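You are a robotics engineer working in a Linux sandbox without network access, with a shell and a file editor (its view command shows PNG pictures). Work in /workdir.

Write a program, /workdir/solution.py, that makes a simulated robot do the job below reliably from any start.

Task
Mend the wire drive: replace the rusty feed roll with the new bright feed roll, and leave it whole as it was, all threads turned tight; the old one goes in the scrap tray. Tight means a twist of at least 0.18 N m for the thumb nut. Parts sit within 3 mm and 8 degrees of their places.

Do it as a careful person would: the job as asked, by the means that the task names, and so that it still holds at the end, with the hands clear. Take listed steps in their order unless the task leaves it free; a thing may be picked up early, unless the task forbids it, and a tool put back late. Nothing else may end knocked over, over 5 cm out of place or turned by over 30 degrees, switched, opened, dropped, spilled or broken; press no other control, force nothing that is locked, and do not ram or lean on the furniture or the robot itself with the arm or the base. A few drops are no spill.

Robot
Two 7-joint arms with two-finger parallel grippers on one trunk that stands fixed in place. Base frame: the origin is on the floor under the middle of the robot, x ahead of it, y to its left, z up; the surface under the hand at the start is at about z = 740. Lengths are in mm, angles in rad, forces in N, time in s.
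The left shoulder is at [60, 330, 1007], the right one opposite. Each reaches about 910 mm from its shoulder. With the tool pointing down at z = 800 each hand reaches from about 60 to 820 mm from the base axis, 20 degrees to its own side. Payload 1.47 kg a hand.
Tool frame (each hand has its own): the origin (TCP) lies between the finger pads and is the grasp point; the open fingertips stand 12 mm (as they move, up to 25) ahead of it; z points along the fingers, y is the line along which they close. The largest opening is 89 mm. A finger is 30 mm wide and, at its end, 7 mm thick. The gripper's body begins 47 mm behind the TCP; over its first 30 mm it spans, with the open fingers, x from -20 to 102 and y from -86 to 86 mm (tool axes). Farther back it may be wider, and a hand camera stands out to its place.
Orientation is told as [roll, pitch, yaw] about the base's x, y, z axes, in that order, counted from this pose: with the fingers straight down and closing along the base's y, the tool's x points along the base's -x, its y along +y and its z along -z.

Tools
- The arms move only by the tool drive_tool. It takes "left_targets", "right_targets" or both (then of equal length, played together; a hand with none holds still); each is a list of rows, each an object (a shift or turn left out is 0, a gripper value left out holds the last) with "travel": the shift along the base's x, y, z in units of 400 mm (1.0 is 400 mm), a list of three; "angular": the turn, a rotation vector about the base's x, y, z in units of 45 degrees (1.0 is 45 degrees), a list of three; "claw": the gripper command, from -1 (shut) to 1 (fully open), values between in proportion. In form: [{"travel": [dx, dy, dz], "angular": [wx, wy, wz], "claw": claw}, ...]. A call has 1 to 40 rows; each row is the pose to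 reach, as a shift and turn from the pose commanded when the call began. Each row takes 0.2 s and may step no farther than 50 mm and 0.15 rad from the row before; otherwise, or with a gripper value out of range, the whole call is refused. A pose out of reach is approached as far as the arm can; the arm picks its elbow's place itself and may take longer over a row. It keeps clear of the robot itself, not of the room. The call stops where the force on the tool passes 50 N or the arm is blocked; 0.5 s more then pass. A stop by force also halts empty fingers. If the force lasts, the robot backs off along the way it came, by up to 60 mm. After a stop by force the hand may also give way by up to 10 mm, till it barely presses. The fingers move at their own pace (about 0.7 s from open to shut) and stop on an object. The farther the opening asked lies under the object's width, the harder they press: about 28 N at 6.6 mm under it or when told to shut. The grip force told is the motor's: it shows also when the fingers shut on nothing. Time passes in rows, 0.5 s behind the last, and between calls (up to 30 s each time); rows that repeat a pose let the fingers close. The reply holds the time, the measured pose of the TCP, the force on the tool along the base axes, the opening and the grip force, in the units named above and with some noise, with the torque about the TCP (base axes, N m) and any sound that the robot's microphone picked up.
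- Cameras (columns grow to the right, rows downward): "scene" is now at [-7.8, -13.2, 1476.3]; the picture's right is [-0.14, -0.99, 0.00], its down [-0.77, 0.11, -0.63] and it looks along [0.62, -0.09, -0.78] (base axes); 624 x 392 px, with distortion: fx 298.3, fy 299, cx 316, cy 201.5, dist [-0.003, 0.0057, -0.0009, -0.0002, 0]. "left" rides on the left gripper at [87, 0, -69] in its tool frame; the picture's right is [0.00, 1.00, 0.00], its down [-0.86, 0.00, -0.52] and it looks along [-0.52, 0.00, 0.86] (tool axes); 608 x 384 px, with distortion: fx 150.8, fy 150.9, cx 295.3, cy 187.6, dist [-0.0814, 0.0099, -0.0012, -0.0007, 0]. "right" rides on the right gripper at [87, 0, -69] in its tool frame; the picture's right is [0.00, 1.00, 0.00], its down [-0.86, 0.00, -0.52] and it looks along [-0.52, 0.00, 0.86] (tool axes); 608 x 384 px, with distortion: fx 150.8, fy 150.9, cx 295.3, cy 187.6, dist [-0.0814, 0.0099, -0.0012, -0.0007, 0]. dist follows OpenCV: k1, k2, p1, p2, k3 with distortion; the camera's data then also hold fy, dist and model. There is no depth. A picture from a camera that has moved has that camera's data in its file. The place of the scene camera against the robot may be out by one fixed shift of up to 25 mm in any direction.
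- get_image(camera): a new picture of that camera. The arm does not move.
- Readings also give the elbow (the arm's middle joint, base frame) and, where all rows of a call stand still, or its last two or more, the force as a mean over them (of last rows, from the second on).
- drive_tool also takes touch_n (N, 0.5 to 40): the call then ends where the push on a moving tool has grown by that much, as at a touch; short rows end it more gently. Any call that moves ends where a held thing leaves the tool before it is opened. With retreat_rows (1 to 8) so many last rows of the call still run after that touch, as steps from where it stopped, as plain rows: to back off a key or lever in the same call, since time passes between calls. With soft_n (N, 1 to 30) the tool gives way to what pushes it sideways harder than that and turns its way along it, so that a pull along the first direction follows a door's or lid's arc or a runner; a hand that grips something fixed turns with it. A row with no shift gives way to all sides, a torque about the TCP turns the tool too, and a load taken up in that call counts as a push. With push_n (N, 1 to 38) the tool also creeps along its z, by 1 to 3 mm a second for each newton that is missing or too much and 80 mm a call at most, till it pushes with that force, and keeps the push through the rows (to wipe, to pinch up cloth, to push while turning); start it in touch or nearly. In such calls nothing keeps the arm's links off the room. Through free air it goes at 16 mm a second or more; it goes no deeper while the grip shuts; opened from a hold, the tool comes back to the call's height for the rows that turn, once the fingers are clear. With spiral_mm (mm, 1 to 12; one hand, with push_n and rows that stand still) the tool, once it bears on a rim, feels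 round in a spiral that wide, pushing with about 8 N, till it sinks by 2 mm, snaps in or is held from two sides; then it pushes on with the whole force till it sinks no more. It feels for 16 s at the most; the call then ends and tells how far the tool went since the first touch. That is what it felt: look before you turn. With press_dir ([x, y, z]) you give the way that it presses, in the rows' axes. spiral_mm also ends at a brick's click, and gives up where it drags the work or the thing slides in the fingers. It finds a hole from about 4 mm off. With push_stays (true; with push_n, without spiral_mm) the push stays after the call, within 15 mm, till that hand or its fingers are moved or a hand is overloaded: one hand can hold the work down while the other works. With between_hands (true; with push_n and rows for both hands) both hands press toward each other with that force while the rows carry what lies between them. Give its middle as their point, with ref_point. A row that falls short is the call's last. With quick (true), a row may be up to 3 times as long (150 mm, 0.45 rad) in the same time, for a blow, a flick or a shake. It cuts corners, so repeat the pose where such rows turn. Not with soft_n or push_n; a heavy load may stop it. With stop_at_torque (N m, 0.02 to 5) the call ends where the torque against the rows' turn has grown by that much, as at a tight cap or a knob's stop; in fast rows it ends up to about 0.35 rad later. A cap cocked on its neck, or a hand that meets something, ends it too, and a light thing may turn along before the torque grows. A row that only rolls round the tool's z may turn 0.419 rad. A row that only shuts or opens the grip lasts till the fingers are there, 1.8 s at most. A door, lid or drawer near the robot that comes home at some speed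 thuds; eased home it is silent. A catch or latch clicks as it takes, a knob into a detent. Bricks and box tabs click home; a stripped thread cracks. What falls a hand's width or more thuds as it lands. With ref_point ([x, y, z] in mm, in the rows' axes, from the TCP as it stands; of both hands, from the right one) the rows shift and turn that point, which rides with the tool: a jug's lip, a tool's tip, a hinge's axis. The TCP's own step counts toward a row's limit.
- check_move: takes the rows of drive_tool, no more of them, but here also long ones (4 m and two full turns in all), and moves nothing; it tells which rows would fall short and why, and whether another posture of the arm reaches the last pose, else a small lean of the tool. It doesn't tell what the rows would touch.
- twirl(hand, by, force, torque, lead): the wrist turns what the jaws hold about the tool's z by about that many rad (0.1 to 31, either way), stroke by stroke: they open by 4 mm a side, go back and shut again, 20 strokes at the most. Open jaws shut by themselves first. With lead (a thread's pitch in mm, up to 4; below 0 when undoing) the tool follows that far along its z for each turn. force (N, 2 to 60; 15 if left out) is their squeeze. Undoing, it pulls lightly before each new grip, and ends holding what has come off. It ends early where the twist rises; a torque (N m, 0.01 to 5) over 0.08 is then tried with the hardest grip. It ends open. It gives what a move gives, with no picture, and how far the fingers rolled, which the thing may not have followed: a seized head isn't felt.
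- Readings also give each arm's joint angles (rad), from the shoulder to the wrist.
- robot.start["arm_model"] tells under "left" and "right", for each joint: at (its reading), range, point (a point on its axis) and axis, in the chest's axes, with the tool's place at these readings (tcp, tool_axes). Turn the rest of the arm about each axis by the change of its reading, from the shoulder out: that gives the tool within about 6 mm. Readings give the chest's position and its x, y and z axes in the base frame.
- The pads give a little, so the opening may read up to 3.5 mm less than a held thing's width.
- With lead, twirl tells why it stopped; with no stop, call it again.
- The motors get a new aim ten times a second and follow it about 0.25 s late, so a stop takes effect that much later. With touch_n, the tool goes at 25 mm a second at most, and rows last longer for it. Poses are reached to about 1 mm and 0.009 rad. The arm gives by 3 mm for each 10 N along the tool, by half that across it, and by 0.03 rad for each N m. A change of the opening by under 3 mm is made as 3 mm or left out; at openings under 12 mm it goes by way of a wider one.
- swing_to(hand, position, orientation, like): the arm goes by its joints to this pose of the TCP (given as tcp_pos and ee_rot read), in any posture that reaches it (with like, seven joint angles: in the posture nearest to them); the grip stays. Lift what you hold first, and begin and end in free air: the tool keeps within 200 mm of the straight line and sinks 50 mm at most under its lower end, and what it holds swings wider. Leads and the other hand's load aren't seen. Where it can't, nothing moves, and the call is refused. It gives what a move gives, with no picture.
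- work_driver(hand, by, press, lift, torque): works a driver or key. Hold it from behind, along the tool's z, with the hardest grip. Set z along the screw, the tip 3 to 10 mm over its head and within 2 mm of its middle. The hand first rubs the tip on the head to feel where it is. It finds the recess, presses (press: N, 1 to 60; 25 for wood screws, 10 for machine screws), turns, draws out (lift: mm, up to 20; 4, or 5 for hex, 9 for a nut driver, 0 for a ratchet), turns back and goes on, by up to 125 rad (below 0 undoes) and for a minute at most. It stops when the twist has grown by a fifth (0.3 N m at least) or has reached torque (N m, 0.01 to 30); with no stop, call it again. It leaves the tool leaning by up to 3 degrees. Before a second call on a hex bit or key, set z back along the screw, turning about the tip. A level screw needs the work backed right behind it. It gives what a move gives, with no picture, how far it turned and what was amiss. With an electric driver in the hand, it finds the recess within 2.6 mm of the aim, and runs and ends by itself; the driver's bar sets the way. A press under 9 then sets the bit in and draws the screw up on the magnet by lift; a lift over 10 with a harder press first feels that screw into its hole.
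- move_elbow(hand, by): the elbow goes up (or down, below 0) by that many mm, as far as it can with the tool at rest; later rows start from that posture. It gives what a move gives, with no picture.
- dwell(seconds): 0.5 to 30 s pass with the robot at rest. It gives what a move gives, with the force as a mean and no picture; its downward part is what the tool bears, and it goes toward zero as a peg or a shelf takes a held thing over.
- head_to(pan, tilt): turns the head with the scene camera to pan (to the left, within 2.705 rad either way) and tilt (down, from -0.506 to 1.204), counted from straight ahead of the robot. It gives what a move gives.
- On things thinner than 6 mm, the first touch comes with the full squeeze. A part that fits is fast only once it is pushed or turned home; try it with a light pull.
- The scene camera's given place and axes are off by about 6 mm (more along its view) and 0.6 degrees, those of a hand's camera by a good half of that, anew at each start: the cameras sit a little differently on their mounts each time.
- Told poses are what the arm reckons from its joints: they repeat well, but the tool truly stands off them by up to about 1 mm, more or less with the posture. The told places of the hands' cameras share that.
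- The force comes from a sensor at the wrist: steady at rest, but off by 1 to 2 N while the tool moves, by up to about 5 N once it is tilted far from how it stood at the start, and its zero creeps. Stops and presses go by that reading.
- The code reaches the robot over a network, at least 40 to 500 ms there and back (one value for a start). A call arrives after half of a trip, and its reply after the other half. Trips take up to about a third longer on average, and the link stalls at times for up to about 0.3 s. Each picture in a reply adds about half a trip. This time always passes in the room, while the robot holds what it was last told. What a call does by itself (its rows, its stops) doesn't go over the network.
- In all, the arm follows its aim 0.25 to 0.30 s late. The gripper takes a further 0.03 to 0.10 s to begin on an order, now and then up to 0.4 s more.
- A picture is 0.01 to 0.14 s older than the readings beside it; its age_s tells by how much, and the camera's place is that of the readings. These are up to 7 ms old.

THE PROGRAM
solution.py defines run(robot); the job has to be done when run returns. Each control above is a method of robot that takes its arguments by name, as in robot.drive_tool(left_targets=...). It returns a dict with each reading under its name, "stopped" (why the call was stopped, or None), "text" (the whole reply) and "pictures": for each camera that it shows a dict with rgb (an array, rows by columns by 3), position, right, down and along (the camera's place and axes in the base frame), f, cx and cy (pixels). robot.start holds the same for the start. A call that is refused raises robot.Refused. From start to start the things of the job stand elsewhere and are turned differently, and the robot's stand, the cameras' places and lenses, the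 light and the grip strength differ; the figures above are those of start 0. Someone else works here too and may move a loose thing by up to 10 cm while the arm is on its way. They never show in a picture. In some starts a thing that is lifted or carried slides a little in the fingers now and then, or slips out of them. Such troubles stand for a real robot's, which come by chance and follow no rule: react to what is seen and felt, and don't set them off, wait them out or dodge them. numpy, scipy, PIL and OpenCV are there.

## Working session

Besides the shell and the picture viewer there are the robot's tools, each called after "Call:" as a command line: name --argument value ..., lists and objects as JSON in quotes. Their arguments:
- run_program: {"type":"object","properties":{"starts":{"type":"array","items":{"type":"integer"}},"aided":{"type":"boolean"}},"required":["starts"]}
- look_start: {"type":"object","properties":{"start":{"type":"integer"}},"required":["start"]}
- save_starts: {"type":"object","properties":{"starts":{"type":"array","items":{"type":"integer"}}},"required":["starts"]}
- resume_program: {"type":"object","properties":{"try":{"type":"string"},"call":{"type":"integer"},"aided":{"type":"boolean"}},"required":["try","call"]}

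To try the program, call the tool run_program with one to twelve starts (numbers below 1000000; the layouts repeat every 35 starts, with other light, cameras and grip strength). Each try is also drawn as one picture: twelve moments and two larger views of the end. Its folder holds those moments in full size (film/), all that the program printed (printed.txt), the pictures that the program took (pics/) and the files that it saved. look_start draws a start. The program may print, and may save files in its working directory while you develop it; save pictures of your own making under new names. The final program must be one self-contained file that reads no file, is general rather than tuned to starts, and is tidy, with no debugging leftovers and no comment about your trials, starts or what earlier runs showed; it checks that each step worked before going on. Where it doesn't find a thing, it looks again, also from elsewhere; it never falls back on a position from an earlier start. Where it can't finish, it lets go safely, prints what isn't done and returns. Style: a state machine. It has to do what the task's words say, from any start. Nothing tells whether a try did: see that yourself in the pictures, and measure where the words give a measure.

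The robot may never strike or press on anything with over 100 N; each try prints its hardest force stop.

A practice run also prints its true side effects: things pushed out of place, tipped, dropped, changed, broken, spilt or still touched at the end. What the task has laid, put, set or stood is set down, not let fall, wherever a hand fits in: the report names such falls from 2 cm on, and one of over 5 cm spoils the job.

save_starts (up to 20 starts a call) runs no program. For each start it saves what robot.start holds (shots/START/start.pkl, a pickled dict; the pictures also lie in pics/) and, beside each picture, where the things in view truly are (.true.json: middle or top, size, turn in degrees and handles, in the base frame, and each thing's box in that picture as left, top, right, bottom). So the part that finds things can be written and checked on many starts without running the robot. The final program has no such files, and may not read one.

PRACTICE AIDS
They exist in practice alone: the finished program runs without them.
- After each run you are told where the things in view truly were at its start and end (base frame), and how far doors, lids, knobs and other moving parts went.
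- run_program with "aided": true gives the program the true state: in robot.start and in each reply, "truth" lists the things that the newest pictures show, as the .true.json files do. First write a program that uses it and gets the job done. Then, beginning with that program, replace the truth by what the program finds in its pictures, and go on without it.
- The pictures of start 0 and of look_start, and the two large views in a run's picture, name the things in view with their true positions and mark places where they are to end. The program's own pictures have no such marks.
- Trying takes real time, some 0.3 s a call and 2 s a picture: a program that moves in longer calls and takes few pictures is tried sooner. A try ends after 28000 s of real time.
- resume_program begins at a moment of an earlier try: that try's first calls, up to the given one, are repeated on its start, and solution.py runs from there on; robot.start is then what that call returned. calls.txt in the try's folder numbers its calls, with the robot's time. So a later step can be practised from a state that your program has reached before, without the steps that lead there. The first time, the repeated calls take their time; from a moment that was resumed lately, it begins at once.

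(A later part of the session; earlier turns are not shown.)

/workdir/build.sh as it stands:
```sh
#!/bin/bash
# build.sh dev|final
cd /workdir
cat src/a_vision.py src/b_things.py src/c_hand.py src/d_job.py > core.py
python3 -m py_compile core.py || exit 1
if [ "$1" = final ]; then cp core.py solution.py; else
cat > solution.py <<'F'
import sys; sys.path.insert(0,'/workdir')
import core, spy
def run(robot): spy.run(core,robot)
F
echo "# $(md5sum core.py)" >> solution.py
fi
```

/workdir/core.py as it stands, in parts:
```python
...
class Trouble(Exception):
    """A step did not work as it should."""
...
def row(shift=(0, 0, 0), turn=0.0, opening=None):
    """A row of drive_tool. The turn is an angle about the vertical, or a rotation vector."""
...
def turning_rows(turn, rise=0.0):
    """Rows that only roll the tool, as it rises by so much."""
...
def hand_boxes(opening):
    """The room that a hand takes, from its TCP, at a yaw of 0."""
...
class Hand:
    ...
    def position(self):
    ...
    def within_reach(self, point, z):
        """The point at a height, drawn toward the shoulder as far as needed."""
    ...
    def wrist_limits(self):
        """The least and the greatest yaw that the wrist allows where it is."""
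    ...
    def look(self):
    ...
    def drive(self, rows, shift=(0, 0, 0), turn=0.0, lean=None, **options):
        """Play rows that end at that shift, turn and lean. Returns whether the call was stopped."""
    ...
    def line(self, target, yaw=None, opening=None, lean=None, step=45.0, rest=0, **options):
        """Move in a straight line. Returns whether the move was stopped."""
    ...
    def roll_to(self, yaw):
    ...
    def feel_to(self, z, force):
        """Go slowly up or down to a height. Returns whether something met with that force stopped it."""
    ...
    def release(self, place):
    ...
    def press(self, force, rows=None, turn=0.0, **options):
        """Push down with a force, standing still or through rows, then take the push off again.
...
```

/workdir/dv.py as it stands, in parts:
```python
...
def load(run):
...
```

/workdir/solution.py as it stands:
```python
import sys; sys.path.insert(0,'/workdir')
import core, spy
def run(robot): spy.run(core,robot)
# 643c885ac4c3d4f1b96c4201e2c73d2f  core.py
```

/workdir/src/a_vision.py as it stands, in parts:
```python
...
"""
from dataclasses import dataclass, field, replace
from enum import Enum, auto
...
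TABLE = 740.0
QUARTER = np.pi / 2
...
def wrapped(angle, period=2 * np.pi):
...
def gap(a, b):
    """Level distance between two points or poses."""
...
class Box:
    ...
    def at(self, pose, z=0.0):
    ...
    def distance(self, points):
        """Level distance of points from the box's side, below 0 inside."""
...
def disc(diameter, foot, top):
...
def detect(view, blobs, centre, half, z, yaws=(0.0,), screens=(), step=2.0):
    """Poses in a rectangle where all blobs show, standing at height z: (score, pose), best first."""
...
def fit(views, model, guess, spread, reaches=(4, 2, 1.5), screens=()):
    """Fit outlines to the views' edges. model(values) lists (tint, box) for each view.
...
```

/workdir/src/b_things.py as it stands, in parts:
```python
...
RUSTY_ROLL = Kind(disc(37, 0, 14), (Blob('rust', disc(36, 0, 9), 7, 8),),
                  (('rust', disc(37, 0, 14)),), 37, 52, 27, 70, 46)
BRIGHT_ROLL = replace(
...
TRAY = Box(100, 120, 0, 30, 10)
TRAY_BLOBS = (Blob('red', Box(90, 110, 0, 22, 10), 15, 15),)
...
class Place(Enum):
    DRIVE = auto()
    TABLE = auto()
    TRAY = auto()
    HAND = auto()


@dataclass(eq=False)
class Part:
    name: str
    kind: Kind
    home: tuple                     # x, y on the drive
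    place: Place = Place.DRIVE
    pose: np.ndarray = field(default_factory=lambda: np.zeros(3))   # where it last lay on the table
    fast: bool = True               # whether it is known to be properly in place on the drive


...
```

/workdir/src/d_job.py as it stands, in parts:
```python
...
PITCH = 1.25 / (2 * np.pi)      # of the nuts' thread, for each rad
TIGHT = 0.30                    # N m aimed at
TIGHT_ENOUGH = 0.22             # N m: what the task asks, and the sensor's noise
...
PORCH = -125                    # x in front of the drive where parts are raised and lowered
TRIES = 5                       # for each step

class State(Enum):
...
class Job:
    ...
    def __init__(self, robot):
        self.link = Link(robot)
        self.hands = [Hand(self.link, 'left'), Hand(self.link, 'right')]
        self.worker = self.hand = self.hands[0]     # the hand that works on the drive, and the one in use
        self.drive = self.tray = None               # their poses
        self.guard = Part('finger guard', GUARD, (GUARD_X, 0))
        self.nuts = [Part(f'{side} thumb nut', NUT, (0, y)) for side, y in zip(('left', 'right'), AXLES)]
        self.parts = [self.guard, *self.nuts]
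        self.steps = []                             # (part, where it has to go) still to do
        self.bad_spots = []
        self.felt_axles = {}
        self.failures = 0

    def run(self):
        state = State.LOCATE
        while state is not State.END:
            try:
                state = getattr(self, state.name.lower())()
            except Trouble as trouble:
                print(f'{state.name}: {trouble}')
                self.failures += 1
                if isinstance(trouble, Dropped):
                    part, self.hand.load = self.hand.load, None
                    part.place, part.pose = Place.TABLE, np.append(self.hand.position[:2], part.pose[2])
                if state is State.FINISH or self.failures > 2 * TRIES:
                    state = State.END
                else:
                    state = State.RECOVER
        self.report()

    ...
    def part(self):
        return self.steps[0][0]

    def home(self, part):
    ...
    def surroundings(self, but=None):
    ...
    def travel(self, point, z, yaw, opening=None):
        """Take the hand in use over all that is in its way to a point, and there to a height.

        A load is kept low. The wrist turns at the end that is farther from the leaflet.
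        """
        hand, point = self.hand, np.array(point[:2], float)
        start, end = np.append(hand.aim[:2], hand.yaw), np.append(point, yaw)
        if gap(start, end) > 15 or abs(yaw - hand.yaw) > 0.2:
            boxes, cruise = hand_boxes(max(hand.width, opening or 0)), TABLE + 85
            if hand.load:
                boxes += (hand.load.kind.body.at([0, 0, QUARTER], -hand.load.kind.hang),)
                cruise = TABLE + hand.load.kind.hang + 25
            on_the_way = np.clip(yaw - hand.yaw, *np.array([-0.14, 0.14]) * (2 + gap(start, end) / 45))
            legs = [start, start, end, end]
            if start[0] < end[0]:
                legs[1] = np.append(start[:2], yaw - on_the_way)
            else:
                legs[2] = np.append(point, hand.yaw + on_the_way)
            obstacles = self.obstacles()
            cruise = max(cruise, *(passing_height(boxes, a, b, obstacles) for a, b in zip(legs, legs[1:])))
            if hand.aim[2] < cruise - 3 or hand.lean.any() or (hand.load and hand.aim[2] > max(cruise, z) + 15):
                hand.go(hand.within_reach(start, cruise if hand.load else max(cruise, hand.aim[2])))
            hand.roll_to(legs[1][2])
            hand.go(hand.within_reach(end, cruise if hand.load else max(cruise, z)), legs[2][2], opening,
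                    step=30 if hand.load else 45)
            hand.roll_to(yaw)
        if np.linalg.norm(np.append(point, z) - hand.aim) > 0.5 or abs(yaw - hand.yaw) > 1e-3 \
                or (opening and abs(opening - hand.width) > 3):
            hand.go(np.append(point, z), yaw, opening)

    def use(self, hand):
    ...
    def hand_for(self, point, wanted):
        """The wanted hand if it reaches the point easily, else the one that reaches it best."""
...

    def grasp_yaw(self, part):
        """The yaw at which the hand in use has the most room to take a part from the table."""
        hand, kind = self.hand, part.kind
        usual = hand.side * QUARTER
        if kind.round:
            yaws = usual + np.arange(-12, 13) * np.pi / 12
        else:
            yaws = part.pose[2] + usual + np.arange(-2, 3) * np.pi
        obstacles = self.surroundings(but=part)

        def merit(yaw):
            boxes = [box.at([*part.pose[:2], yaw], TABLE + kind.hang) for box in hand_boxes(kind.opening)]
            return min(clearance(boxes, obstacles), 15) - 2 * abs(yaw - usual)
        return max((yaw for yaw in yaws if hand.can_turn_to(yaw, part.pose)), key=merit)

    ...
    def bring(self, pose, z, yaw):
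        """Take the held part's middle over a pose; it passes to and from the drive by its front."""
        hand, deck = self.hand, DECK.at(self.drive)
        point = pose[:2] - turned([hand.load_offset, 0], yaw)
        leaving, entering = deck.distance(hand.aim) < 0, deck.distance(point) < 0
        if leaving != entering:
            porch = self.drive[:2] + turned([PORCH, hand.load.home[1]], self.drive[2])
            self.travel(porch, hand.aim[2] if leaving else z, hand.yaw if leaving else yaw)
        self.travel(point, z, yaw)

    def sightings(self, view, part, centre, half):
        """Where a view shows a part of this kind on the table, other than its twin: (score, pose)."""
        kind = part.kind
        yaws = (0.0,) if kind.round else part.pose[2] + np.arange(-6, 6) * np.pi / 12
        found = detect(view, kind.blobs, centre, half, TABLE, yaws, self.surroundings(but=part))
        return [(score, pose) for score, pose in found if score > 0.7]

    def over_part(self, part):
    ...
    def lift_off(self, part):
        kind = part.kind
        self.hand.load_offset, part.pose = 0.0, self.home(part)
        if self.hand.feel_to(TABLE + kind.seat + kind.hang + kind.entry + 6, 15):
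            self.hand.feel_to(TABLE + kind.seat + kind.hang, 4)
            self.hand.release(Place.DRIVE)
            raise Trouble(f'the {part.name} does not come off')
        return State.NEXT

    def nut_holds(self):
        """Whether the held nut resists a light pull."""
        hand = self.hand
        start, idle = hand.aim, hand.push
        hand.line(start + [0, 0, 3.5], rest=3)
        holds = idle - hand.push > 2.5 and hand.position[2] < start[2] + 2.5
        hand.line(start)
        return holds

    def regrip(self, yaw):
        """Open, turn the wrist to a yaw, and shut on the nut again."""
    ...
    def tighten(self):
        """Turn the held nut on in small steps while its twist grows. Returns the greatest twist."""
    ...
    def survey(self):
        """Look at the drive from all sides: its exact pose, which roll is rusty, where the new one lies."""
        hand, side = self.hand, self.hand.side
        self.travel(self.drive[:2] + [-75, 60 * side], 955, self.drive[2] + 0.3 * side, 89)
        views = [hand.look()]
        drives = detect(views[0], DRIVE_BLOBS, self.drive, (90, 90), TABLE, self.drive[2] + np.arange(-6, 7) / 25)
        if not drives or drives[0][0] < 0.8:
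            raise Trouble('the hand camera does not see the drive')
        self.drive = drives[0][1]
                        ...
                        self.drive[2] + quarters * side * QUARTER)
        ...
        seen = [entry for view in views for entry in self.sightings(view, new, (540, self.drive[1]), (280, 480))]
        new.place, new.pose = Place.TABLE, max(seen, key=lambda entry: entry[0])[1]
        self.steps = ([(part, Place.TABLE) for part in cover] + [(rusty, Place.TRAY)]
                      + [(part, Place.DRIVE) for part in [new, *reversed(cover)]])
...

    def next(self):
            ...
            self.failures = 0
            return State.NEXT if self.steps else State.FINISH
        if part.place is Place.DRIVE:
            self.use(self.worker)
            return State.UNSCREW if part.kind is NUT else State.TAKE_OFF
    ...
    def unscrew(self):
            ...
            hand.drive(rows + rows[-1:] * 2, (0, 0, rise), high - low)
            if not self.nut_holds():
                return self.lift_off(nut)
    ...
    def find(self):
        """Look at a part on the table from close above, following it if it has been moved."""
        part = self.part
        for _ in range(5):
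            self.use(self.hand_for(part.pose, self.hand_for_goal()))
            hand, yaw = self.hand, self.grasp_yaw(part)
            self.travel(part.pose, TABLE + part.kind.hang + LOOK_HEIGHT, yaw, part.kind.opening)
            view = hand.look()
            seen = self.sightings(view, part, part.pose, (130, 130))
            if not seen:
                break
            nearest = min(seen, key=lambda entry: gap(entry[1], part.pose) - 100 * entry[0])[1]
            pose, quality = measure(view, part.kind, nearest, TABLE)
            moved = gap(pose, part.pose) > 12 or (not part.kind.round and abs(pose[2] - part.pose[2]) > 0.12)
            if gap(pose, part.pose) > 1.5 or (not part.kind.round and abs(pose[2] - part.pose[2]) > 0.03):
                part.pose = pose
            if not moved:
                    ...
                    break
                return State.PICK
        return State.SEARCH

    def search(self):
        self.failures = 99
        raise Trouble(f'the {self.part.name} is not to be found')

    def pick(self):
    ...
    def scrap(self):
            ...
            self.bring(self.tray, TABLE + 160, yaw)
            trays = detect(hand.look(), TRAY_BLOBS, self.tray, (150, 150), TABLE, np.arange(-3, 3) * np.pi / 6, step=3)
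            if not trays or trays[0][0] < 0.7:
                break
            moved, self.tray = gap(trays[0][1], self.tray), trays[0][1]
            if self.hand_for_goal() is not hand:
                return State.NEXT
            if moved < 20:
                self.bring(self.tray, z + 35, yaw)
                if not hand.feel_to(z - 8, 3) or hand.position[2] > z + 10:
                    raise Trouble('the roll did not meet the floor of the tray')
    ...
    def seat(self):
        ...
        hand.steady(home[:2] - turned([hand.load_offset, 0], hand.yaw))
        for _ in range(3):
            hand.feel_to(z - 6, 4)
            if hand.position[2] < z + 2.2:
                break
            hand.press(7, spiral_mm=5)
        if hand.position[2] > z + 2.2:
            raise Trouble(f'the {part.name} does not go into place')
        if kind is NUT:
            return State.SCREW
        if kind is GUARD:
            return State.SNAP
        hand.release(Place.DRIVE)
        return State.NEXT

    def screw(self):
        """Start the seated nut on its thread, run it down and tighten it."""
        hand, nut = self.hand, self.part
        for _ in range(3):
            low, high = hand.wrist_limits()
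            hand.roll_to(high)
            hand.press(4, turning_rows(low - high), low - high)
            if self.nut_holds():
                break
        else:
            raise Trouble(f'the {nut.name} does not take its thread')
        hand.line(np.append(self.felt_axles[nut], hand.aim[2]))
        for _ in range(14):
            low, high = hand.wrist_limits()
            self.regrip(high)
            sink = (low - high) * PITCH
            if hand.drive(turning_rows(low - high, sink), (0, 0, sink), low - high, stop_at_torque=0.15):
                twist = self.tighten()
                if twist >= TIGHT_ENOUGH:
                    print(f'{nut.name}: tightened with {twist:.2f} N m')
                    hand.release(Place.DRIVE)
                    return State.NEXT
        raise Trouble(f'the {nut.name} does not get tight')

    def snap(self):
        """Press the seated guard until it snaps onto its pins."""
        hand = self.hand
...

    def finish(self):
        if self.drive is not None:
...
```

```bash
cd /workdir; python3 - <<'E'
import re
p='src/d_job.py'; s=open(p).read()
def rep(a,b,cnt=1):
    global s
    assert s.count(a)>=1,a
    s=s.replace(a,b,cnt)
rep("TRIES = 5                       # for each step","TRIES = 8                       # troubles put up with for each part")
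rep("""        self.failures = 0

    def run(self):""","""        self.troubles = Counter()                   # for each part

    def run(self):""")
rep("""                self.failures += 1
                if isinstance(trouble, Dropped):
                    part, self.hand.load = self.hand.load, None
                    part.place, part.pose = Place.TABLE, np.append(self.hand.position[:2], part.pose[2])
                if state is State.FINISH or self.failures > 2 * TRIES:
                    state = State.END
                else:
                    state = State.RECOVER
""","""                self.troubles[self.part] += 1
                if isinstance(trouble, Dropped):
                    part, self.hand.load = self.hand.load, None
                    part.place, part.pose = Place.LOST, np.append(self.hand.position[:2], self.hand.yaw - QUARTER)
                state = State.RECOVER if self.tries < TRIES else State.FINISH if self.tries < TRIES + 3 else State.END
""")
rep("""        return self.steps[0][0]
""","""        return self.steps[0][0] if self.steps else None

    @property
    def tries(self):
        return self.troubles[self.part]
""")
rep('''        """Take the hand in use over all that is in its way to a point, and there to a height.
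''','''        """Take the hand in use over all that is in its way to a point, and there to a height, if one is given.
''')
rep("""            if hand.aim[2] < cruise - 3 or""","""            z = z or cruise
            if hand.aim[2] < cruise - 3 or""")
rep("""        if np.linalg.norm(np.append(point, z) - hand.aim) > 0.5 or""","""        z = z or hand.aim[2]
        if np.linalg.norm(np.append(point, z) - hand.aim) > 0.5 or""")
rep("self.travel(porch, hand.aim[2] if leaving else z, hand.yaw if leaving else yaw)","self.travel(porch, None, hand.yaw if leaving else yaw)")
rep("for box in hand_boxes(kind.opening)]\n            return min","for box in hand_boxes(self.opening_for(part))]\n            return min")
rep('''    def grasp_yaw(self, part):''','''    def opening_for(self, part):
        """The opening for taking a part from the table: wider after each trouble with it."""
        return part.kind.opening + 10 + 3 * min(self.troubles[part], 4)

    def grasp_yaw(self, part):''')
rep("""        found = detect(view, kind.blobs, centre, half, TABLE, yaws, self.surroundings(but=part))
        return [(score, pose) for score, pose in found if score > 0.7]
""","""        others = self.surroundings(but=part)
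        return [(score, pose) for score, pose in detect(view, kind.blobs, centre, half, TABLE, yaws, others)
                if score > 0.55 and min(box.distance(pose) for box in others) > 4]
""")
rep('''    def nut_holds(self):
        """Whether the held nut resists a light pull."""''','''    def holds(self):
        """Whether the held part resists a light pull."""''')
s=s.replace("self.nut_holds()","self.holds()")
rep("""        self.travel(self.drive[:2] + [-75, 60 * side], 955, self.drive[2] + 0.3 * side, 89)
""","""        stand = self.drive[:2] + [(-15, 0), (-50, 40), (-50, -40)][self.tries % 3]
        self.travel(hand.within_reach(stand, TABLE + 200), TABLE + 200, self.drive[2] + 0.2 * side, 89)
""")
rep("""        new.place, new.pose = Place.TABLE, max(seen, key=lambda entry: entry[0])[1]
""","""        new.place, new.pose = Place.LOST, self.drive - [150, 0, 0]
        if seen:
            new.place, new.pose = Place.TABLE, max(seen, key=lambda entry: entry[0])[1]
""")
rep("""        self.failures = 0
        return State.NEXT

    def next""","""        return State.NEXT

    def next""")
rep("""            self.failures = 0
            return State.NEXT if""","""            return State.NEXT if""")
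rep("""        if part.place is Place.DRIVE:
            self.use""","""        if part.place is Place.LOST:
            return State.SEARCH
        if part.place is Place.DRIVE:
            self.use""")
rep("yaw, part.kind.opening)\n            view = hand.look()","yaw, self.opening_for(part))\n            view = hand.look()")
rep("""                return State.PICK
        return State.SEARCH
""","""                return State.PICK if self.steps[0][1] is not Place.TABLE else State.NEXT
        part.place = Place.LOST
        raise Trouble(f'the {part.name} is not where it was')
""")
rep("""        self.failures = 99
        raise Trouble(f'the {self.part.name} is not to be found')
""","""        part = self.part
        for x, y in ((0, 0), (-120, 0), (-40, 180), (-40, -180), (-220, 180), (-220, -180), (0, 380), (0, -380)):
            stand = part.pose[:2] + (x, y)
            self.use(self.hand_for(stand, self.hand))
            hand = self.hand
            stand = hand.within_reach(np.minimum(stand, [self.drive[0], np.inf]), TABLE + 190)
            self.travel(stand, stand[2], 0.2 * hand.side, 89)
            seen = self.sightings(hand.look(), part, stand, (260, 300))
            if seen:
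                part.place, part.pose = Place.TABLE, seen[0][1]
                return State.FIND
        self.troubles[part] = TRIES
        raise Trouble(f'the {self.part.name} is not to be found')
""")
rep("""            trays = detect(hand.look(), TRAY_BLOBS, self.tray, (150, 150), TABLE, np.arange(-3, 3) * np.pi / 6, step=3)
            if not trays or trays[0][0] < 0.7:
                break
            moved, self.tray = gap(trays[0][1], self.tray), trays[0][1]
""","""            view = hand.look()
            trays = detect(view, TRAY_BLOBS, self.tray, (150, 150), TABLE, np.arange(-3, 3) * np.pi / 6, step=3)
            if not trays or trays[0][0] < 0.7:
                break
            pose = fit([view], lambda pose: [[('red', TRAY.at(pose, TABLE))]], trays[0][1],
                       np.array([10, 10, 0.3]), (8, 4, 2))[0]
            moved, self.tray = gap(pose, self.tray), pose
""")
rep("""                self.bring(self.tray, z + 35, yaw)
""","""                self.bring(self.tray, z + 35, yaw + wrapped(self.tray[2], QUARTER))
""")
a=s.index("        for _ in range(3):\n            low, high = hand.wrist_limits()\n            hand.roll_to(high)"); b=s.index("    def finish(self):")
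s=s[:a]+'''        for _ in range(3):
            low, high = hand.wrist_limits()
            total = hand.yaw - low
            hand.press(4, turning_rows(-total), -total)
            if self.holds():
                break
            hand.drive(turning_rows(high - low), turn=high - low, stop_at_torque=0.1)
        else:
            raise Trouble(f'the {nut.name} does not take its thread')
        hand.line(np.append(self.felt_axles[nut], hand.aim[2]))
        twist = 0
        while twist < TIGHT_ENOUGH and total < 2 * THREAD:
            low, high = hand.wrist_limits()
            self.regrip(high)
            sink = (low - high) * PITCH
            stopped = hand.drive(turning_rows(low - high, sink), (0, 0, sink), low - high, stop_at_torque=0.15)
            total += high - hand.yaw
            if stopped:
                twist = self.tighten()
        hand.release(Place.DRIVE)
        print(f'{nut.name}: turned by {total:.0f} rad, with {twist:.2f} N m at the end')
        if twist < TIGHT_ENOUGH or total < 0.8 * THREAD:
            self.steps.insert(0, (nut, Place.TABLE))
            raise Trouble(f'the {nut.name} is not tight on the bridge')
        return State.NEXT

    def snap(self):
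        """Press the seated guard until it snaps onto its pins."""
        hand = self.hand
        for force in (32, 35, 38):
            if 'snap' in hand.press(force, [row()] * 12) or self.holds():
                hand.release(Place.DRIVE)
                return State.NEXT
        raise Trouble('the guard does not snap home')

    def recover(self):
        """Get the hand free after a trouble, to try the step again."""
        hand = self.hand
        if not self.steps:
            return State.LOCATE
        if hand.feel_to(max(hand.aim[2], TABLE + 180), 20) and hand.load:
            hand.release(Place.DRIVE)
            if self.steps[0][1] is Place.DRIVE:
                self.steps.insert(0, (self.part, Place.TABLE))
            return State.RECOVER
        return State.LAY if hand.load else State.NEXT

'''+s[b:]
rep("TIGHT = 0.30 ","THREAD = 38                     # rad from a nut's first turn until it is tight\nTIGHT = 0.30 ")
open(p,'w').write(s)
p='src/b_things.py'; s=open(p).read()
rep("    HAND = auto()\n","    HAND = auto()\n    LOST = auto()\n")
rep("    fast: bool = True               # whether it is known to be properly in place on the drive\n","")
rep("(('rust', disc(37, 0, 14)),), 37, 52,","(('rust', disc(37, 0, 14)),), 37, 48,")
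open(p,'w').write(s)
p='src/a_vision.py'; s=open(p).read()
rep("from dataclasses import","from collections import Counter\nfrom dataclasses import")
open(p,'w').write(s)
E
./build.sh dev && echo ok; python3 - <<'E'
import pickle,glob
sh=pickle.load(open('/workdir/runs/018_start1/shots.pkl','rb'))
for o in sh[3]['truth']: print(o)
E
```

```text
ok
{'name': 'bright feed roll', 'centre': [668.0, 133.0, 817.0], 'size': [37.0, 37.0, 14.0], 'yaw': -90.0, 'tilt': 0, 'foot_top_z': [810.0, 824.0]}
{'name': 'bright feed roll', 'centre': [485.0, 234.0, 747.0], 'size': [37.0, 37.0, 14.0], 'yaw': 111.0, 'tilt': 0, 'foot_top_z': [740.0, 754.0]}
{'name': 'axle bridge', 'centre': [668.0, 100.0, 841.0], 'size': [90.0, 24.0, 9.0], 'yaw': -90.0, 'tilt': 0, 'foot_top_z': [836.0, 845.0]}
{'name': 'thumb nut', 'centre': [668.0, 133.0, 853.0], 'size': [27.0, 27.0, 15.0], 'yaw': -90.0, 'tilt': 0, 'foot_top_z': [845.0, 860.0]}
{'name': 'thumb nut', 'centre': [668.0, 67.0, 853.0], 'size': [27.0, 27.0, 15.0], 'yaw': -90.0, 'tilt': 0, 'foot_top_z': [845.0, 860.0]}
{'name': 'finger guard', 'centre': [660.0, 100.0, 865.0], 'size': [192.0, 64.0, 50.0], 'yaw': -90.0, 'tilt': 0, 'foot_top_z': [840.0, 890.0]}
{'name': 'rusty feed roll', 'centre': [668.0, 67.0, 817.0], 'size': [37.0, 37.0, 14.0], 'yaw': -90.0, 'tilt': 0, 'foot_top_z': [810.0, 824.0]}
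{'name': 'scrap', 'top': [638.0, -160.0, 744.0], 'size': [114.0, 94.0], 'yaw': -90.0}
{'name': 'leaflet', 'centre': [914.0, 100.0, 873.0], 'size': [420.0, 193.0, 265.0], 'yaw': -89.0, 'tilt': 0, 'foot_top_z': [740.0, 1005.0]}
{'name': 'scrap tray', 'centre': [638.0, -160.0, 755.0], 'size': [120.0, 100.0, 30.0], 'yaw': -90.0, 'tilt': 0, 'foot_top_z': [740.0, 770.0]}
```

```bash
cd /workdir; sed -i 's/if hand.feel_to(max(hand.aim\[2\], TABLE + 180), 20) and hand.load:/if hand.feel_to(np.clip(TABLE + 185, hand.aim[2], hand.aim[2] + 60), 20) and hand.load:/' src/d_job.py; ./build.sh dev
```

```text
(no output)
```

Call:
run_program --starts '[3,12,14,10,35,37,38,40,42,43,46,48]' --aided true

```text
start 3: the program ran to its end; ended at 667 s after 377 calls; force stops 0; side effects: none; picture: runs/020_start3/film.png
truly, at the start (base frame, mm): bright feed roll middle [668.0, -17.0, 817.0], turned -90.0 degrees; bright feed roll middle [528.0, -116.0, 747.0], turned -73.0 degrees; axle bridge middle [668.0, -50.0, 841.0], turned -90.0 degrees; thumb nut middle [668.0, -17.0, 853.0], turned -90.0 degrees; thumb nut middle [668.0, -83.0, 853.0], turned -90.0 degrees; finger guard middle [660.0, -50.0, 865.0], turned -90.0 degrees; rusty feed roll middle [668.0, -83.0, 817.0], turned -90.0 degrees; scrap top [638.0, -310.0, 744.0], turned -90.0 degrees
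truly, at the end (base frame, mm): bright feed roll middle [668.0, -17.0, 817.0], turned -90.0 degrees; bright feed roll middle [668.0, -83.0, 817.0], turned -73.0 degrees; brass spacer middle [668.0, -82.0, 830.0], turned -90.0 degrees; axle bridge middle [668.0, -50.0, 841.0], turned -90.0 degrees; thumb nut middle [668.0, -17.0, 853.0], turned 158.0 degrees; thumb nut middle [668.0, -83.0, 853.0], turned 163.0 degrees; finger guard middle [660.0, -50.0, 865.0], turned -90.0 degrees; rusty feed roll middle [638.0, -311.0, 751.0], turned -90.0 degrees; scrap top [638.0, -310.0, 744.0], turned -90.0 degrees
left: 0

start 12: the program ran to its end; ended at 714 s after 385 calls; force stops 0; side effects: none; picture: runs/020_start12/film.png
truly, at the start (base frame, mm): bright feed roll middle [618.0, 233.0, 817.0], turned -90.0 degrees; bright feed roll middle [417.0, 251.0, 747.0], turned -2.0 degrees; axle bridge middle [618.0, 200.0, 841.0], turned -90.0 degrees; thumb nut middle [618.0, 233.0, 853.0], turned -90.0 degrees; thumb nut middle [618.0, 167.0, 853.0], turned -90.0 degrees; finger guard middle [610.0, 200.0, 865.0], turned -90.0 degrees; rusty feed roll middle [618.0, 167.0, 817.0], turned -90.0 degrees; scrap top [588.0, -60.0, 744.0], turned -90.0 degrees; scrap tray middle [588.0, -60.0, 755.0], turned -90.0 degrees
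truly, at the end (base frame, mm): bright feed roll middle [618.0, 233.0, 817.0], turned -90.0 degrees; bright feed roll middle [618.0, 168.0, 817.0], turned -2.0 degrees; brass spacer middle [618.0, 167.0, 830.0], turned -90.0 degrees; axle bridge middle [618.0, 200.0, 841.0], turned -91.0 degrees; thumb nut middle [618.0, 233.0, 853.0], turned -158.0 degrees; thumb nut middle [618.0, 167.0, 853.0], turned 163.0 degrees; finger guard middle [610.0, 200.0, 865.0], turned -90.0 degrees; rusty feed roll middle [588.0, -58.0, 751.0], turned -90.0 degrees; scrap top [588.0, -60.0, 744.0], turned -90.0 degrees
left: 0

start 14: the program ran to its end; ended at 508 s after 316 calls; force stops 0; side effects: none; picture: runs/020_start14/film.png
truly, at the start (base frame, mm): bright feed roll middle [668.0, -17.0, 817.0], turned -90.0 degrees; bright feed roll middle [756.0, 187.0, 747.0], turned -41.0 degrees; axle bridge middle [668.0, -50.0, 841.0], turned -90.0 degrees; thumb nut middle [668.0, -17.0, 853.0], turned -90.0 degrees; thumb nut middle [668.0, -83.0, 853.0], turned -90.0 degrees; finger guard middle [660.0, -50.0, 865.0], turned -90.0 degrees; rusty feed roll middle [668.0, -83.0, 817.0], turned -90.0 degrees; scrap top [638.0, -310.0, 744.0], turned -90.0 degrees; scrap tray middle [638.0, -310.0, 755.0], turned -90.0 degrees
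truly, at the end (base frame, mm): bright feed roll middle [668.0, -17.0, 817.0], turned -90.0 degrees; bright feed roll middle [668.0, -83.0, 817.0], turned -6.0 degrees; brass spacer middle [668.0, -82.0, 830.0], turned -90.0 degrees; axle bridge middle [669.0, -50.0, 841.0], turned -90.0 degrees; thumb nut middle [558.0, 116.0, 747.0], turned -161.0 degrees; thumb nut middle [551.0, -12.0, 754.0], turned 145.0 degrees; finger guard middle [513.0, -50.0, 765.0], turned -90.0 degrees; rusty feed roll middle [638.0, -311.0, 751.0], turned -90.0 degrees; scrap top [638.0, -310.0, 744.0], turned -90.0 degrees
!! 273 seat the right thumb nut has left the fingers
!! 281 find the right thumb nut is not where it was
!! 302 find the right thumb nut is not where it was
!! 305 search the right arm was stopped: out of reach
!! 307 search the right arm was stopped: out of reach
!! 309 search the right arm was stopped: out of reach
!! 311 search the right arm was stopped: out of reach
!! 313 search the right arm was stopped: out of reach
left: 3

start 10: the program ran to its end; ended at 708 s after 406 calls; force stops 0; side effects: none; picture: runs/020_start10/film.png
truly, at the start (base frame, mm): bright feed roll middle [668.0, -67.0, 817.0], turned -90.0 degrees; bright feed roll middle [675.0, 124.0, 747.0], turned -139.0 degrees; axle bridge middle [668.0, -100.0, 841.0], turned -90.0 degrees; thumb nut middle [668.0, -67.0, 853.0], turned -90.0 degrees; thumb nut middle [668.0, -133.0, 853.0], turned -90.0 degrees; finger guard middle [660.0, -100.0, 865.0], turned -90.0 degrees; rusty feed roll middle [668.0, -133.0, 817.0], turned -90.0 degrees; scrap top [638.0, -360.0, 744.0], turned -90.0 degrees
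truly, at the end (base frame, mm): bright feed roll middle [668.0, -67.0, 817.0], turned -90.0 degrees; brass spacer middle [668.0, -67.0, 830.0], turned -90.0 degrees; bright feed roll middle [668.0, -134.0, 817.0], turned -136.0 degrees; brass spacer middle [668.0, -133.0, 830.0], turned -90.0 degrees; axle bridge middle [669.0, -99.0, 841.0], turned -90.0 degrees; thumb nut middle [668.0, -67.0, 853.0], turned 131.0 degrees; thumb nut middle [668.0, -133.0, 853.0], turned 159.0 degrees; finger guard middle [660.0, -100.0, 865.0], turned -90.0 degrees; rusty feed roll middle [638.0, -362.0, 751.0], turned -90.0 degrees; scrap top [638.0, -360.0, 744.0], turned -90.0 degrees
!! 206 find the new roll is not where it was
left: 0

start 35: the program ran to its end; ended at 385 s after 205 calls; force stops 0; side effects: wd spacer1 is still touched; picture: runs/020_start35/film.png
truly, at the start (base frame, mm): bright feed roll middle [618.0, 83.0, 817.0], turned -90.0 degrees; bright feed roll middle [487.0, 139.0, 747.0], turned -28.0 degrees; axle bridge middle [618.0, 50.0, 841.0], turned -90.0 degrees; thumb nut middle [618.0, 83.0, 853.0], turned -90.0 degrees; thumb nut middle [618.0, 17.0, 853.0], turned -90.0 degrees; finger guard middle [610.0, 50.0, 865.0], turned -90.0 degrees; rusty feed roll middle [618.0, 17.0, 817.0], turned -90.0 degrees; scrap top [588.0, -210.0, 744.0], turned -90.0 degrees
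truly, at the end (base frame, mm): bright feed roll middle [618.0, 83.0, 817.0], turned -90.0 degrees; brass spacer middle [618.0, 83.0, 830.0], turned -90.0 degrees; bright feed roll middle [487.0, 139.0, 747.0], turned -28.0 degrees; brass spacer middle [329.0, 320.0, 1059.0], turned -113.0 degrees; axle bridge middle [418.0, 229.0, 744.0], turned -90.0 degrees; thumb nut middle [508.0, 229.0, 747.0], turned -171.0 degrees; thumb nut middle [385.0, 122.0, 747.0], turned -171.0 degrees; finger guard middle [448.0, -41.0, 765.0], turned -90.0 degrees; rusty feed roll middle [618.0, 17.0, 817.0], turned -90.0 degrees; scrap top [588.0, -210.0, 744.0], turned -90.0 degrees; scrap tray middle [588.0, -210.0, 755.0], turned -90.0 degrees
!! 160 lay the right thumb nut has left the fingers
!! 192 lay the left arm was stopped: out of reach
!! 193 recover the left arm was stopped: out of reach
!! 194 recover the left arm was stopped: out of reach
!! 195 recover the left arm was stopped: out of reach
!! 196 recover the left arm was stopped: out of reach
!! 197 recover the left arm was stopped: out of reach
!! 200 lay the left arm was stopped: out of reach
!! 201 recover the left arm was stopped: out of reach
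left: 8

start 37: the program ran to its end; ended at 720 s after 449 calls; force stops 0; side effects: none; picture: runs/020_start37/film.png
truly, at the start (base frame, mm): bright feed roll middle [668.0, 83.0, 817.0], turned -90.0 degrees; bright feed roll middle [504.0, 161.0, 747.0], turned 137.0 degrees; axle bridge middle [668.0, 50.0, 841.0], turned -90.0 degrees; thumb nut middle [668.0, 83.0, 853.0], turned -90.0 degrees; thumb nut middle [668.0, 17.0, 853.0], turned -90.0 degrees; finger guard middle [660.0, 50.0, 865.0], turned -90.0 degrees; rusty feed roll middle [668.0, 17.0, 817.0], turned -90.0 degrees; scrap top [638.0, -210.0, 744.0], turned -90.0 degrees
truly, at the end (base frame, mm): bright feed roll middle [668.0, 83.0, 817.0], turned -90.0 degrees; brass spacer middle [668.0, 83.0, 830.0], turned -90.0 degrees; bright feed roll middle [668.0, 18.0, 817.0], turned 136.0 degrees; brass spacer middle [668.0, 17.0, 830.0], turned -90.0 degrees; axle bridge middle [669.0, 51.0, 841.0], turned -90.0 degrees; thumb nut middle [668.0, 83.0, 853.0], turned 156.0 degrees; thumb nut middle [668.0, 17.0, 853.0], turned 162.0 degrees; finger guard middle [660.0, 50.0, 865.0], turned -90.0 degrees; rusty feed roll middle [639.0, -212.0, 751.0], turned -90.0 degrees; scrap top [638.0, -210.0, 744.0], turned -90.0 degrees
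!! 207 find the rusty roll is not where it was
!! 215 find the rusty roll is not where it was
!! 223 find the rusty roll is not where it was
!! 231 find the rusty roll is not where it was
!! 239 find the rusty roll is not where it was
!! 247 find the rusty roll is not where it was
left: 0

start 38: the program ran to its end; ended at 653 s after 387 calls; force stops 0; side effects: none; picture: runs/020_start38/film.png
truly, at the start (base frame, mm): bright feed roll middle [668.0, -17.0, 817.0], turned -90.0 degrees; bright feed roll middle [528.0, -117.0, 747.0], turned -73.0 degrees; axle bridge middle [668.0, -50.0, 841.0], turned -90.0 degrees; thumb nut middle [668.0, -17.0, 853.0], turned -90.0 degrees; thumb nut middle [668.0, -83.0, 853.0], turned -90.0 degrees; finger guard middle [660.0, -50.0, 865.0], turned -90.0 degrees; rusty feed roll middle [668.0, -83.0, 817.0], turned -90.0 degrees; scrap top [638.0, -310.0, 744.0], turned -90.0 degrees
truly, at the end (base frame, mm): bright feed roll middle [668.0, -17.0, 817.0], turned -90.0 degrees; bright feed roll middle [668.0, -83.0, 817.0], turned -74.0 degrees; brass spacer middle [668.0, -83.0, 830.0], turned -90.0 degrees; axle bridge middle [669.0, -50.0, 841.0], turned -90.0 degrees; thumb nut middle [668.0, -17.0, 853.0], turned 159.0 degrees; thumb nut middle [668.0, -83.0, 853.0], turned 156.0 degrees; finger guard middle [660.0, -50.0, 865.0], turned -90.0 degrees; rusty feed roll middle [638.0, -312.0, 751.0], turned -90.0 degrees; scrap top [638.0, -310.0, 744.0], turned -90.0 degrees
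left: 0

start 40: the program ran to its end; ended at 544 s after 281 calls; force stops 0; side effects: none; picture: runs/020_start40/film.png
truly, at the start (base frame, mm): bright feed roll middle [618.0, 133.0, 817.0], turned -90.0 degrees; bright feed roll middle [586.0, 296.0, 747.0], turned -141.0 degrees; axle bridge middle [618.0, 100.0, 841.0], turned -90.0 degrees; thumb nut middle [618.0, 133.0, 853.0], turned -90.0 degrees; thumb nut middle [618.0, 67.0, 853.0], turned -90.0 degrees; finger guard middle [610.0, 100.0, 865.0], turned -90.0 degrees; rusty feed roll middle [618.0, 67.0, 817.0], turned -90.0 degrees; scrap top [588.0, -160.0, 744.0], turned -90.0 degrees; scrap tray middle [588.0, -160.0, 755.0], turned -90.0 degrees
truly, at the end (base frame, mm): bright feed roll middle [618.0, 133.0, 817.0], turned -90.0 degrees; brass spacer middle [618.0, 133.0, 830.0], turned -90.0 degrees; bright feed roll middle [586.0, 296.0, 747.0], turned -141.0 degrees; brass spacer middle [373.0, -35.0, 746.0], turned -90.0 degrees; axle bridge middle [358.0, 99.0, 744.0], turned -90.0 degrees; thumb nut middle [493.0, 264.0, 747.0], turned -170.0 degrees; thumb nut middle [462.0, -65.0, 747.0], turned -171.0 degrees; finger guard middle [463.0, 100.0, 765.0], turned -90.0 degrees; rusty feed roll middle [592.0, -161.0, 751.0], turned -91.0 degrees; scrap top [588.0, -160.0, 744.0], turned -90.0 degrees; scrap tray middle [588.0, -160.0, 755.0], turned -90.0 degrees
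!! 223 find the new roll is not where it was
!! 231 find the new roll is not where it was
!! 239 find the new roll is not where it was
!! 247 find the new roll is not where it was
!! 255 find the new roll is not where it was
!! 263 find the new roll is not where it was
!! 271 find the new roll is not where it was
!! 279 find the new roll is not where it was
left: 6

start 42: the program ran to its end; ended at 794 s after 397 calls; force stops 0; side effects: none; picture: runs/020_start42/film.png
truly, at the start (base frame, mm): bright feed roll middle [668.0, 83.0, 817.0], turned -90.0 degrees; bright feed roll middle [685.0, 318.0, 747.0], turned 57.0 degrees; axle bridge middle [668.0, 50.0, 841.0], turned -90.0 degrees; thumb nut middle [668.0, 83.0, 853.0], turned -90.0 degrees; thumb nut middle [668.0, 17.0, 853.0], turned -90.0 degrees; finger guard middle [660.0, 50.0, 865.0], turned -90.0 degrees; rusty feed roll middle [668.0, 17.0, 817.0], turned -90.0 degrees; scrap top [638.0, -210.0, 744.0], turned -90.0 degrees
truly, at the end (base frame, mm): bright feed roll middle [668.0, 83.0, 817.0], turned -90.0 degrees; brass spacer middle [668.0, 83.0, 830.0], turned -90.0 degrees; bright feed roll middle [668.0, 16.0, 817.0], turned 57.0 degrees; brass spacer middle [668.0, 17.0, 830.0], turned -79.0 degrees; axle bridge middle [669.0, 49.0, 841.0], turned -91.0 degrees; thumb nut middle [668.0, 83.0, 853.0], turned 114.0 degrees; thumb nut middle [668.0, 17.0, 853.0], turned -82.0 degrees; finger guard middle [660.0, 50.0, 865.0], turned -90.0 degrees; rusty feed roll middle [635.0, -211.0, 751.0], turned -90.0 degrees; scrap top [638.0, -210.0, 744.0], turned -90.0 degrees
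!! 155 lay the right thumb nut has left the fingers
left: 0

start 43: the program ran to its end; ended at 657 s after 401 calls; force stops 0; side effects: none; picture: runs/020_start43/film.png
truly, at the start (base frame, mm): bright feed roll middle [618.0, 133.0, 817.0], turned -90.0 degrees; bright feed roll middle [430.0, 257.0, 747.0], turned -45.0 degrees; axle bridge middle [618.0, 100.0, 841.0], turned -90.0 degrees; thumb nut middle [618.0, 133.0, 853.0], turned -90.0 degrees; thumb nut middle [618.0, 67.0, 853.0], turned -90.0 degrees; finger guard middle [610.0, 100.0, 865.0], turned -90.0 degrees; rusty feed roll middle [618.0, 67.0, 817.0], turned -90.0 degrees; scrap top [588.0, -160.0, 744.0], turned -90.0 degrees
truly, at the end (base frame, mm): bright feed roll middle [618.0, 133.0, 817.0], turned -90.0 degrees; brass spacer middle [618.0, 133.0, 830.0], turned -90.0 degrees; bright feed roll middle [618.0, 67.0, 817.0], turned -45.0 degrees; brass spacer middle [619.0, 67.0, 830.0], turned -90.0 degrees; axle bridge middle [619.0, 100.0, 841.0], turned -90.0 degrees; thumb nut middle [618.0, 133.0, 853.0], turned 159.0 degrees; thumb nut middle [618.0, 67.0, 853.0], turned 162.0 degrees; finger guard middle [610.0, 100.0, 865.0], turned -90.0 degrees; rusty feed roll middle [586.0, -160.0, 751.0], turned -90.0 degrees; scrap top [588.0, -160.0, 744.0], turned -90.0 degrees; scrap tray middle [588.0, -160.0, 755.0], turned -90.0 degrees
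left: 0

start 46: the program ran to its end; ended at 925 s after 457 calls; force stops 0; side effects: none; picture: runs/020_start46/film.png
truly, at the start (base frame, mm): bright feed roll middle [618.0, 83.0, 817.0], turned -90.0 degrees; bright feed roll middle [469.0, 103.0, 747.0], turned -97.0 degrees; axle bridge middle [618.0, 50.0, 841.0], turned -90.0 degrees; thumb nut middle [618.0, 83.0, 853.0], turned -90.0 degrees; thumb nut middle [618.0, 17.0, 853.0], turned -90.0 degrees; finger guard middle [610.0, 50.0, 865.0], turned -90.0 degrees; rusty feed roll middle [618.0, 17.0, 817.0], turned -90.0 degrees; scrap top [588.0, -210.0, 744.0], turned -90.0 degrees
truly, at the end (base frame, mm): bright feed roll middle [618.0, 83.0, 817.0], turned -90.0 degrees; brass spacer middle [618.0, 83.0, 830.0], turned -90.0 degrees; bright feed roll middle [619.0, 17.0, 817.0], turned -24.0 degrees; brass spacer middle [618.0, 16.0, 830.0], turned -100.0 degrees; axle bridge middle [617.0, 51.0, 841.0], turned -90.0 degrees; thumb nut middle [618.0, 83.0, 853.0], turned -152.0 degrees; thumb nut middle [618.0, 17.0, 853.0], turned 130.0 degrees; finger guard middle [505.0, 50.0, 763.0], turned -98.0 degrees; rusty feed roll middle [589.0, -211.0, 751.0], turned -90.0 degrees; scrap top [588.0, -210.0, 744.0], turned -90.0 degrees; scrap tray middle [588.0, -210.0, 755.0], turned -90.0 degrees
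!! 221 pick the fingers shut to 0.0 mm on the new roll
!! 403 seat the finger guard has left the fingers
!! 413 find the finger guard is not where it was
!! 420 find the finger guard is not where it was
!! 427 find the finger guard is not where it was
!! 434 find the finger guard is not where it was
!! 441 find the finger guard is not where it was
!! 448 find the finger guard is not where it was
!! 455 find the finger guard is not where it was
left: 1

start 48: the program ran to its end; ended at 795 s after 435 calls; force stops 0; side effects: none; picture: runs/020_start48/film.png
truly, at the start (base frame, mm): bright feed roll middle [618.0, 133.0, 817.0], turned -90.0 degrees; bright feed roll middle [448.0, 251.0, 747.0], turned -88.0 degrees; axle bridge middle [618.0, 100.0, 841.0], turned -90.0 degrees; thumb nut middle [618.0, 133.0, 853.0], turned -90.0 degrees; thumb nut middle [618.0, 67.0, 853.0], turned -90.0 degrees; finger guard middle [610.0, 100.0, 865.0], turned -90.0 degrees; rusty feed roll middle [618.0, 67.0, 817.0], turned -90.0 degrees; scrap top [588.0, -160.0, 744.0], turned -90.0 degrees
truly, at the end (base frame, mm): bright feed roll middle [618.0, 133.0, 817.0], turned -90.0 degrees; brass spacer middle [618.0, 133.0, 830.0], turned -90.0 degrees; bright feed roll middle [618.0, 68.0, 817.0], turned -88.0 degrees; brass spacer middle [618.0, 68.0, 830.0], turned -90.0 degrees; axle bridge middle [618.0, 99.0, 841.0], turned -91.0 degrees; thumb nut middle [618.0, 133.0, 853.0], turned 125.0 degrees; thumb nut middle [618.0, 67.0, 853.0], turned -137.0 degrees; finger guard middle [610.0, 100.0, 865.0], turned -90.0 degrees; rusty feed roll middle [587.0, -159.0, 751.0], turned -86.0 degrees; scrap top [588.0, -160.0, 744.0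], turned -90.0 degrees; scrap tray middle [588.0, -160.0, 755.0], turned -90.0 degrees
!! 231 find the spacer is not where it was
!! 239 find the spacer is not where it was
!! 406 seat the finger guard does not go into place
left: 0
```

```bash
cd /workdir; cat > tr.sh <<'E'
#!/bin/bash
# tr.sh run  pattern before after
grep -n -m${5:-1} -B${3:-8} -A${4:-12} -- "$2" runs/$1/log.txt | cut -d- -f2- | sed 's/\[0\. 0\. 0\.\]/0/; s/  */ /g' | cut -c1-${W:-210}
E
chmod +x tr.sh; ./tr.sh 020_start14 "TROUBLE" 5 22; echo; ./tr.sh 020_start35 "TROUBLE" 5 12;  ./tr.sh 020_start35 "out of reach" 5 5
```

```text
## SEAT right thumb nut
270 R t453 3r d[ 0. 0. 62.] a0.00 -> [558.9, -214.5, 831.4] [0.003, 0.0, -1.569] F [0.2, 0.1, -0.2] Tz 0.01 w 26.9 j7 -1.2 
271 R t455 6r d[-15.8 132.1 0. ] a0.00 -> [542.8, -82.7, 831.1] [0.003, 0.0, -1.569] F [0.0, 0.2, 0.1] Tz 0.02 w 26.9 j7 -0.9 
272 R t456 3r d[ 0. 0. 71.] a0.00 -> [543.6, -82.5, 902.1] [0.003, 0.0, -1.569] F [0.3, 0.2, 0.0] Tz 0.01 w 26.9 j7 -1.0 
273 R t458 6r d[125. 0.1 0. ] a0.00 -> [638.2, -82.6, 902.1] [0.002, 0.002, -1.569] F [0.4, 0.2, 0.3] Tz 0.0 w 0.0 j7 -1.0 heard: thud | stopped in row 4 (right hand): the held thing left the tool; the commande
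332:!! TROUBLE the right thumb nut has left the fingers
>> SEAT: the right thumb nut has left the fingers
## RECOVER right thumb nut
274 R t460 6r d[ 0. 0. 22.9] a0.00 touch_n=20 -> [638.1, -82.4, 925.4] [0.003, 0.002, -1.567] F [0.0, 0.0, -0.1] Tz 0.02 w 0.0 j7 -1.0 
## SEARCH right thumb nut
275 R t461 2r d0 a0.00 -> [638.2, -82.7, 925.5] [0.004, 0.001, -1.569] F [0.3, 0.0, 0.1] Tz 0.01 w 0.0 j7 -1.0 
276 R t462 3r d[0. 0.1 4.8] a0.28 c89 -> [638.4, -83.2, 930.0] [0.005, 0.0, -1.29] F [0.2, 0.1, 0.2] Tz 0.0 w 88.8 j7 -1.3 
277 R t463 4r d0 a1.09 -> [637.9, -82.2, 930.1] [-0.002, -0.002, -0.195] F [0.3, 0.1, 0.1] Tz 0.01 w 88.8 j7 -2.3 
278 PIC right 13
 T [('thumb ', [558.0, 116.0, 747.0], -161.0, 0), ('thumb ', [551.0, -12.0, 754.0], 145.0, 52)]
## FIND right thumb nut
279 R t465 4r d[-88.1 72.2 -31. ] a0.20 c52 -> [549.6, -9.8, 899.1] [-0.004, -0.002, 0.003] F [0.2, 0.2, 0.4] Tz 0.01 w 52.1 j7 -2.3 
280 R t466 3r d[ 0.1 -0.2 -75. ] a0.00 c52 -> [550.2, -9.9, 823.3] [-0.004, 0.0, 0.003] F [0.2, 0.3, 0.2] Tz 0.01 w 52.1 j7 -2.3 
281 PIC right 14
 T [('thumb ', [558.0, 116.0, 747.0], -161.0, 0), ('thumb ', [551.0, -12.0, 754.0], 145.0, 52)]
!! TROUBLE the right thumb nut is not where it was
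>> FIND: the right thumb nut is not where it was
## RECOVER right thumb nut
282 R t470 15r d[ 0. 0. 60.] a0.00 touch_n=20 -> [550.3, -11.0, 884.3] [-0.002, 0.0, 0.003] F [0.3, 0.2, 0.0] Tz 0.0 w 52.1 j7 -2.3 
## SEARCH right thumb nut
283 R t472 3r d[ 0. -0.1 46.1] a-0.20 c89 -> [550.1, -10.5, 930.0] [0.0, -0.002, -0.199] F [-0.1, 0.4, 0.1] Tz 0.01 w 88.8 j7 -2.2 
284 PIC right 15
 T [('thumb ', [558.0, 116.0, 747.0], -161.0, 0), ('thumb ', [551.0, -12.0, 754.0], 145.0, 52)]

156 L t299 6r d[-125. -0.6 0. ] a0.00 -> [493.2, 17.5, 902.1] [-0.002, -0.003, -0.543] F [0.4, 0.0, -0.3] Tz 0.0 w 26.4 j7 2.7 
157 L t300 3r d[ 0. 0. -71.] a0.00 -> [493.3, 16.7, 830.5] [-0.002, -0.003, -0.543] F [0.1, 0.1, 0.0] Tz 0.0 w 26.4 j7 2.7 
158 L t302 7r d[-105.5 107.5 0. ] a-0.60 -> [387.1, 124.5, 830.9] [0.0, 0.003, -1.14] F [0.3, 0.0, 0.0] Tz 0.0 w 26.4 j7 2.1 
159 L t304 2r d[ 0. 0. -37.] a0.00 -> [387.8, 124.2, 794.3] [0.0, 0.003, -1.14] F [0.0, -0.2, 0.0] Tz 0.0 w 26.4 j7 2.0 
160 L t306 9r d[ 0. 0. -33.] a0.00 touch_n=3 -> [387.8, 124.0, 779.4] [-0.002, 0.003, -1.14] F [-0.4, 0.7, 2.0] Tz 0.0 w 0.0 j7 2.0 stopped in row 6 (left hand): TOUCH
174:!! TROUBLE the right thumb nut has left the fingers
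>> LAY: the right thumb nut has left the fingers
## RECOVER right thumb nut
161 L t307 15r d[ 0. 0. 60.] a0.00 touch_n=20 -> [387.6, 124.3, 787.5] [0.0, 0.002, -1.138] F [0.1, 0.0, 0.0] Tz 0.0 w 0.0 j7 2.0 stopped in row 3 (left hand): the held thing left the tool; the commanded pose i
## SEARCH right thumb nut
162 L t308 2r d[ 0. 0. 37.5] a-0.00 -> [387.5, 123.7, 825.3] [0.002, 0.002, -1.14] F [0.2, 0.1, -0.1] Tz 0.01 w 0.0 j7 2.1 
163 L t311 13r d0 a-4.66 -> [387.9, 124.3, 824.7] [0.001, 0.002, 0.48] F [0.2, 0.0, 0.2] Tz 0.01 w 0.0 j7 -2.2 
164 L t313 4r d[ 0.2 0. 104.9] a-0.28 c89 -> [387.7, 124.3, 929.8] [-0.006, -0.002, 0.199] F [0.0, -0.2, 0.1] Tz 0.0 w 88.8 j7 -2.7 
165 PIC left 6
 T [('thumb ', [508.0, 229.0, 747.0], -171.0, 0), ('thumb ', [385.0, 122.0, 747.0], -171.0, 0)]
## FIND right thumb nut
166 L t315 4r d[ -2. -2.1 -104.9] a0.29 c52 -> [385.6, 122.1, 825.0] [-0.001, 0.0, 0.49] F [0.2, 0.1, -0.2] Tz 0.0 w 51.6 j7 -2.2 
167 L t317 4r d0 a1.08 -> [385.3, 121.9, 824.7] [-0.002, -0.002, 1.571] F [0.4, 0.0, 0.2] Tz 0.0 w 51.6 j7 -1.1 
188 L t353 10r d[ 0. 0. 38.] a0.00 touch_n=15 -> [618.4, 17.5, 889.1] [0.001, -0.002, 1.574] F [0.2, 0.1, -0.2] Tz 0.0 w 20.0 j7 -0.7 
## LAY spacer
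189 L t354 2r d[ 0. 0. 11.] a0.00 -> [618.0, 16.9, 900.4] [0.001, -0.002, 1.574] F [0.3, 0.0, 0.0] Tz 0.0 w 20.0 j7 -0.7 
190 L t356 6r d[-125. -0.6 0. ] a0.00 -> [492.8, 16.5, 899.8] [0.001, -0.002, 1.574] F [0.2, 0.1, -0.2] Tz -0.01 w 20.0 j7 -0.5 
191 L t358 3r d[ 0. 0. -71.] a0.00 -> [492.8, 16.3, 828.5] [0.001, -0.002, 1.574] F [0.3, 0.2, 0.0] Tz 0.01 w 20.0 j7 -0.4 
14. -222.1 0. ] a0.00 -> [486.9, -102.7, 829.0] [-0.001, 0.002, 1.581] F [0.0, -0.1, -0.2] Tz 0.01 w 20.0 j7 -0.1 left hand out of reach, approached as far as the arm can: row 5 (row 5: joint 1 at its end (1 is
!! TROUBLE the left arm was stopped: out of reach
>> LAY: the left arm was stopped: out of reach
## RECOVER spacer
193 L t362 15r d[ 0. 0. 60.] a0.00 touch_n=20 -> [488.5, -100.9, 853.3] [-0.001, 0.003, 1.581] F [0.3, 0.4, -0.4] Tz -0.01 w 20.0 j7 -0.2 left hand out of reach, approached as far as the arm can: row 7 (row 7: 
!! TROUBLE the left arm was stopped: out of reach
```

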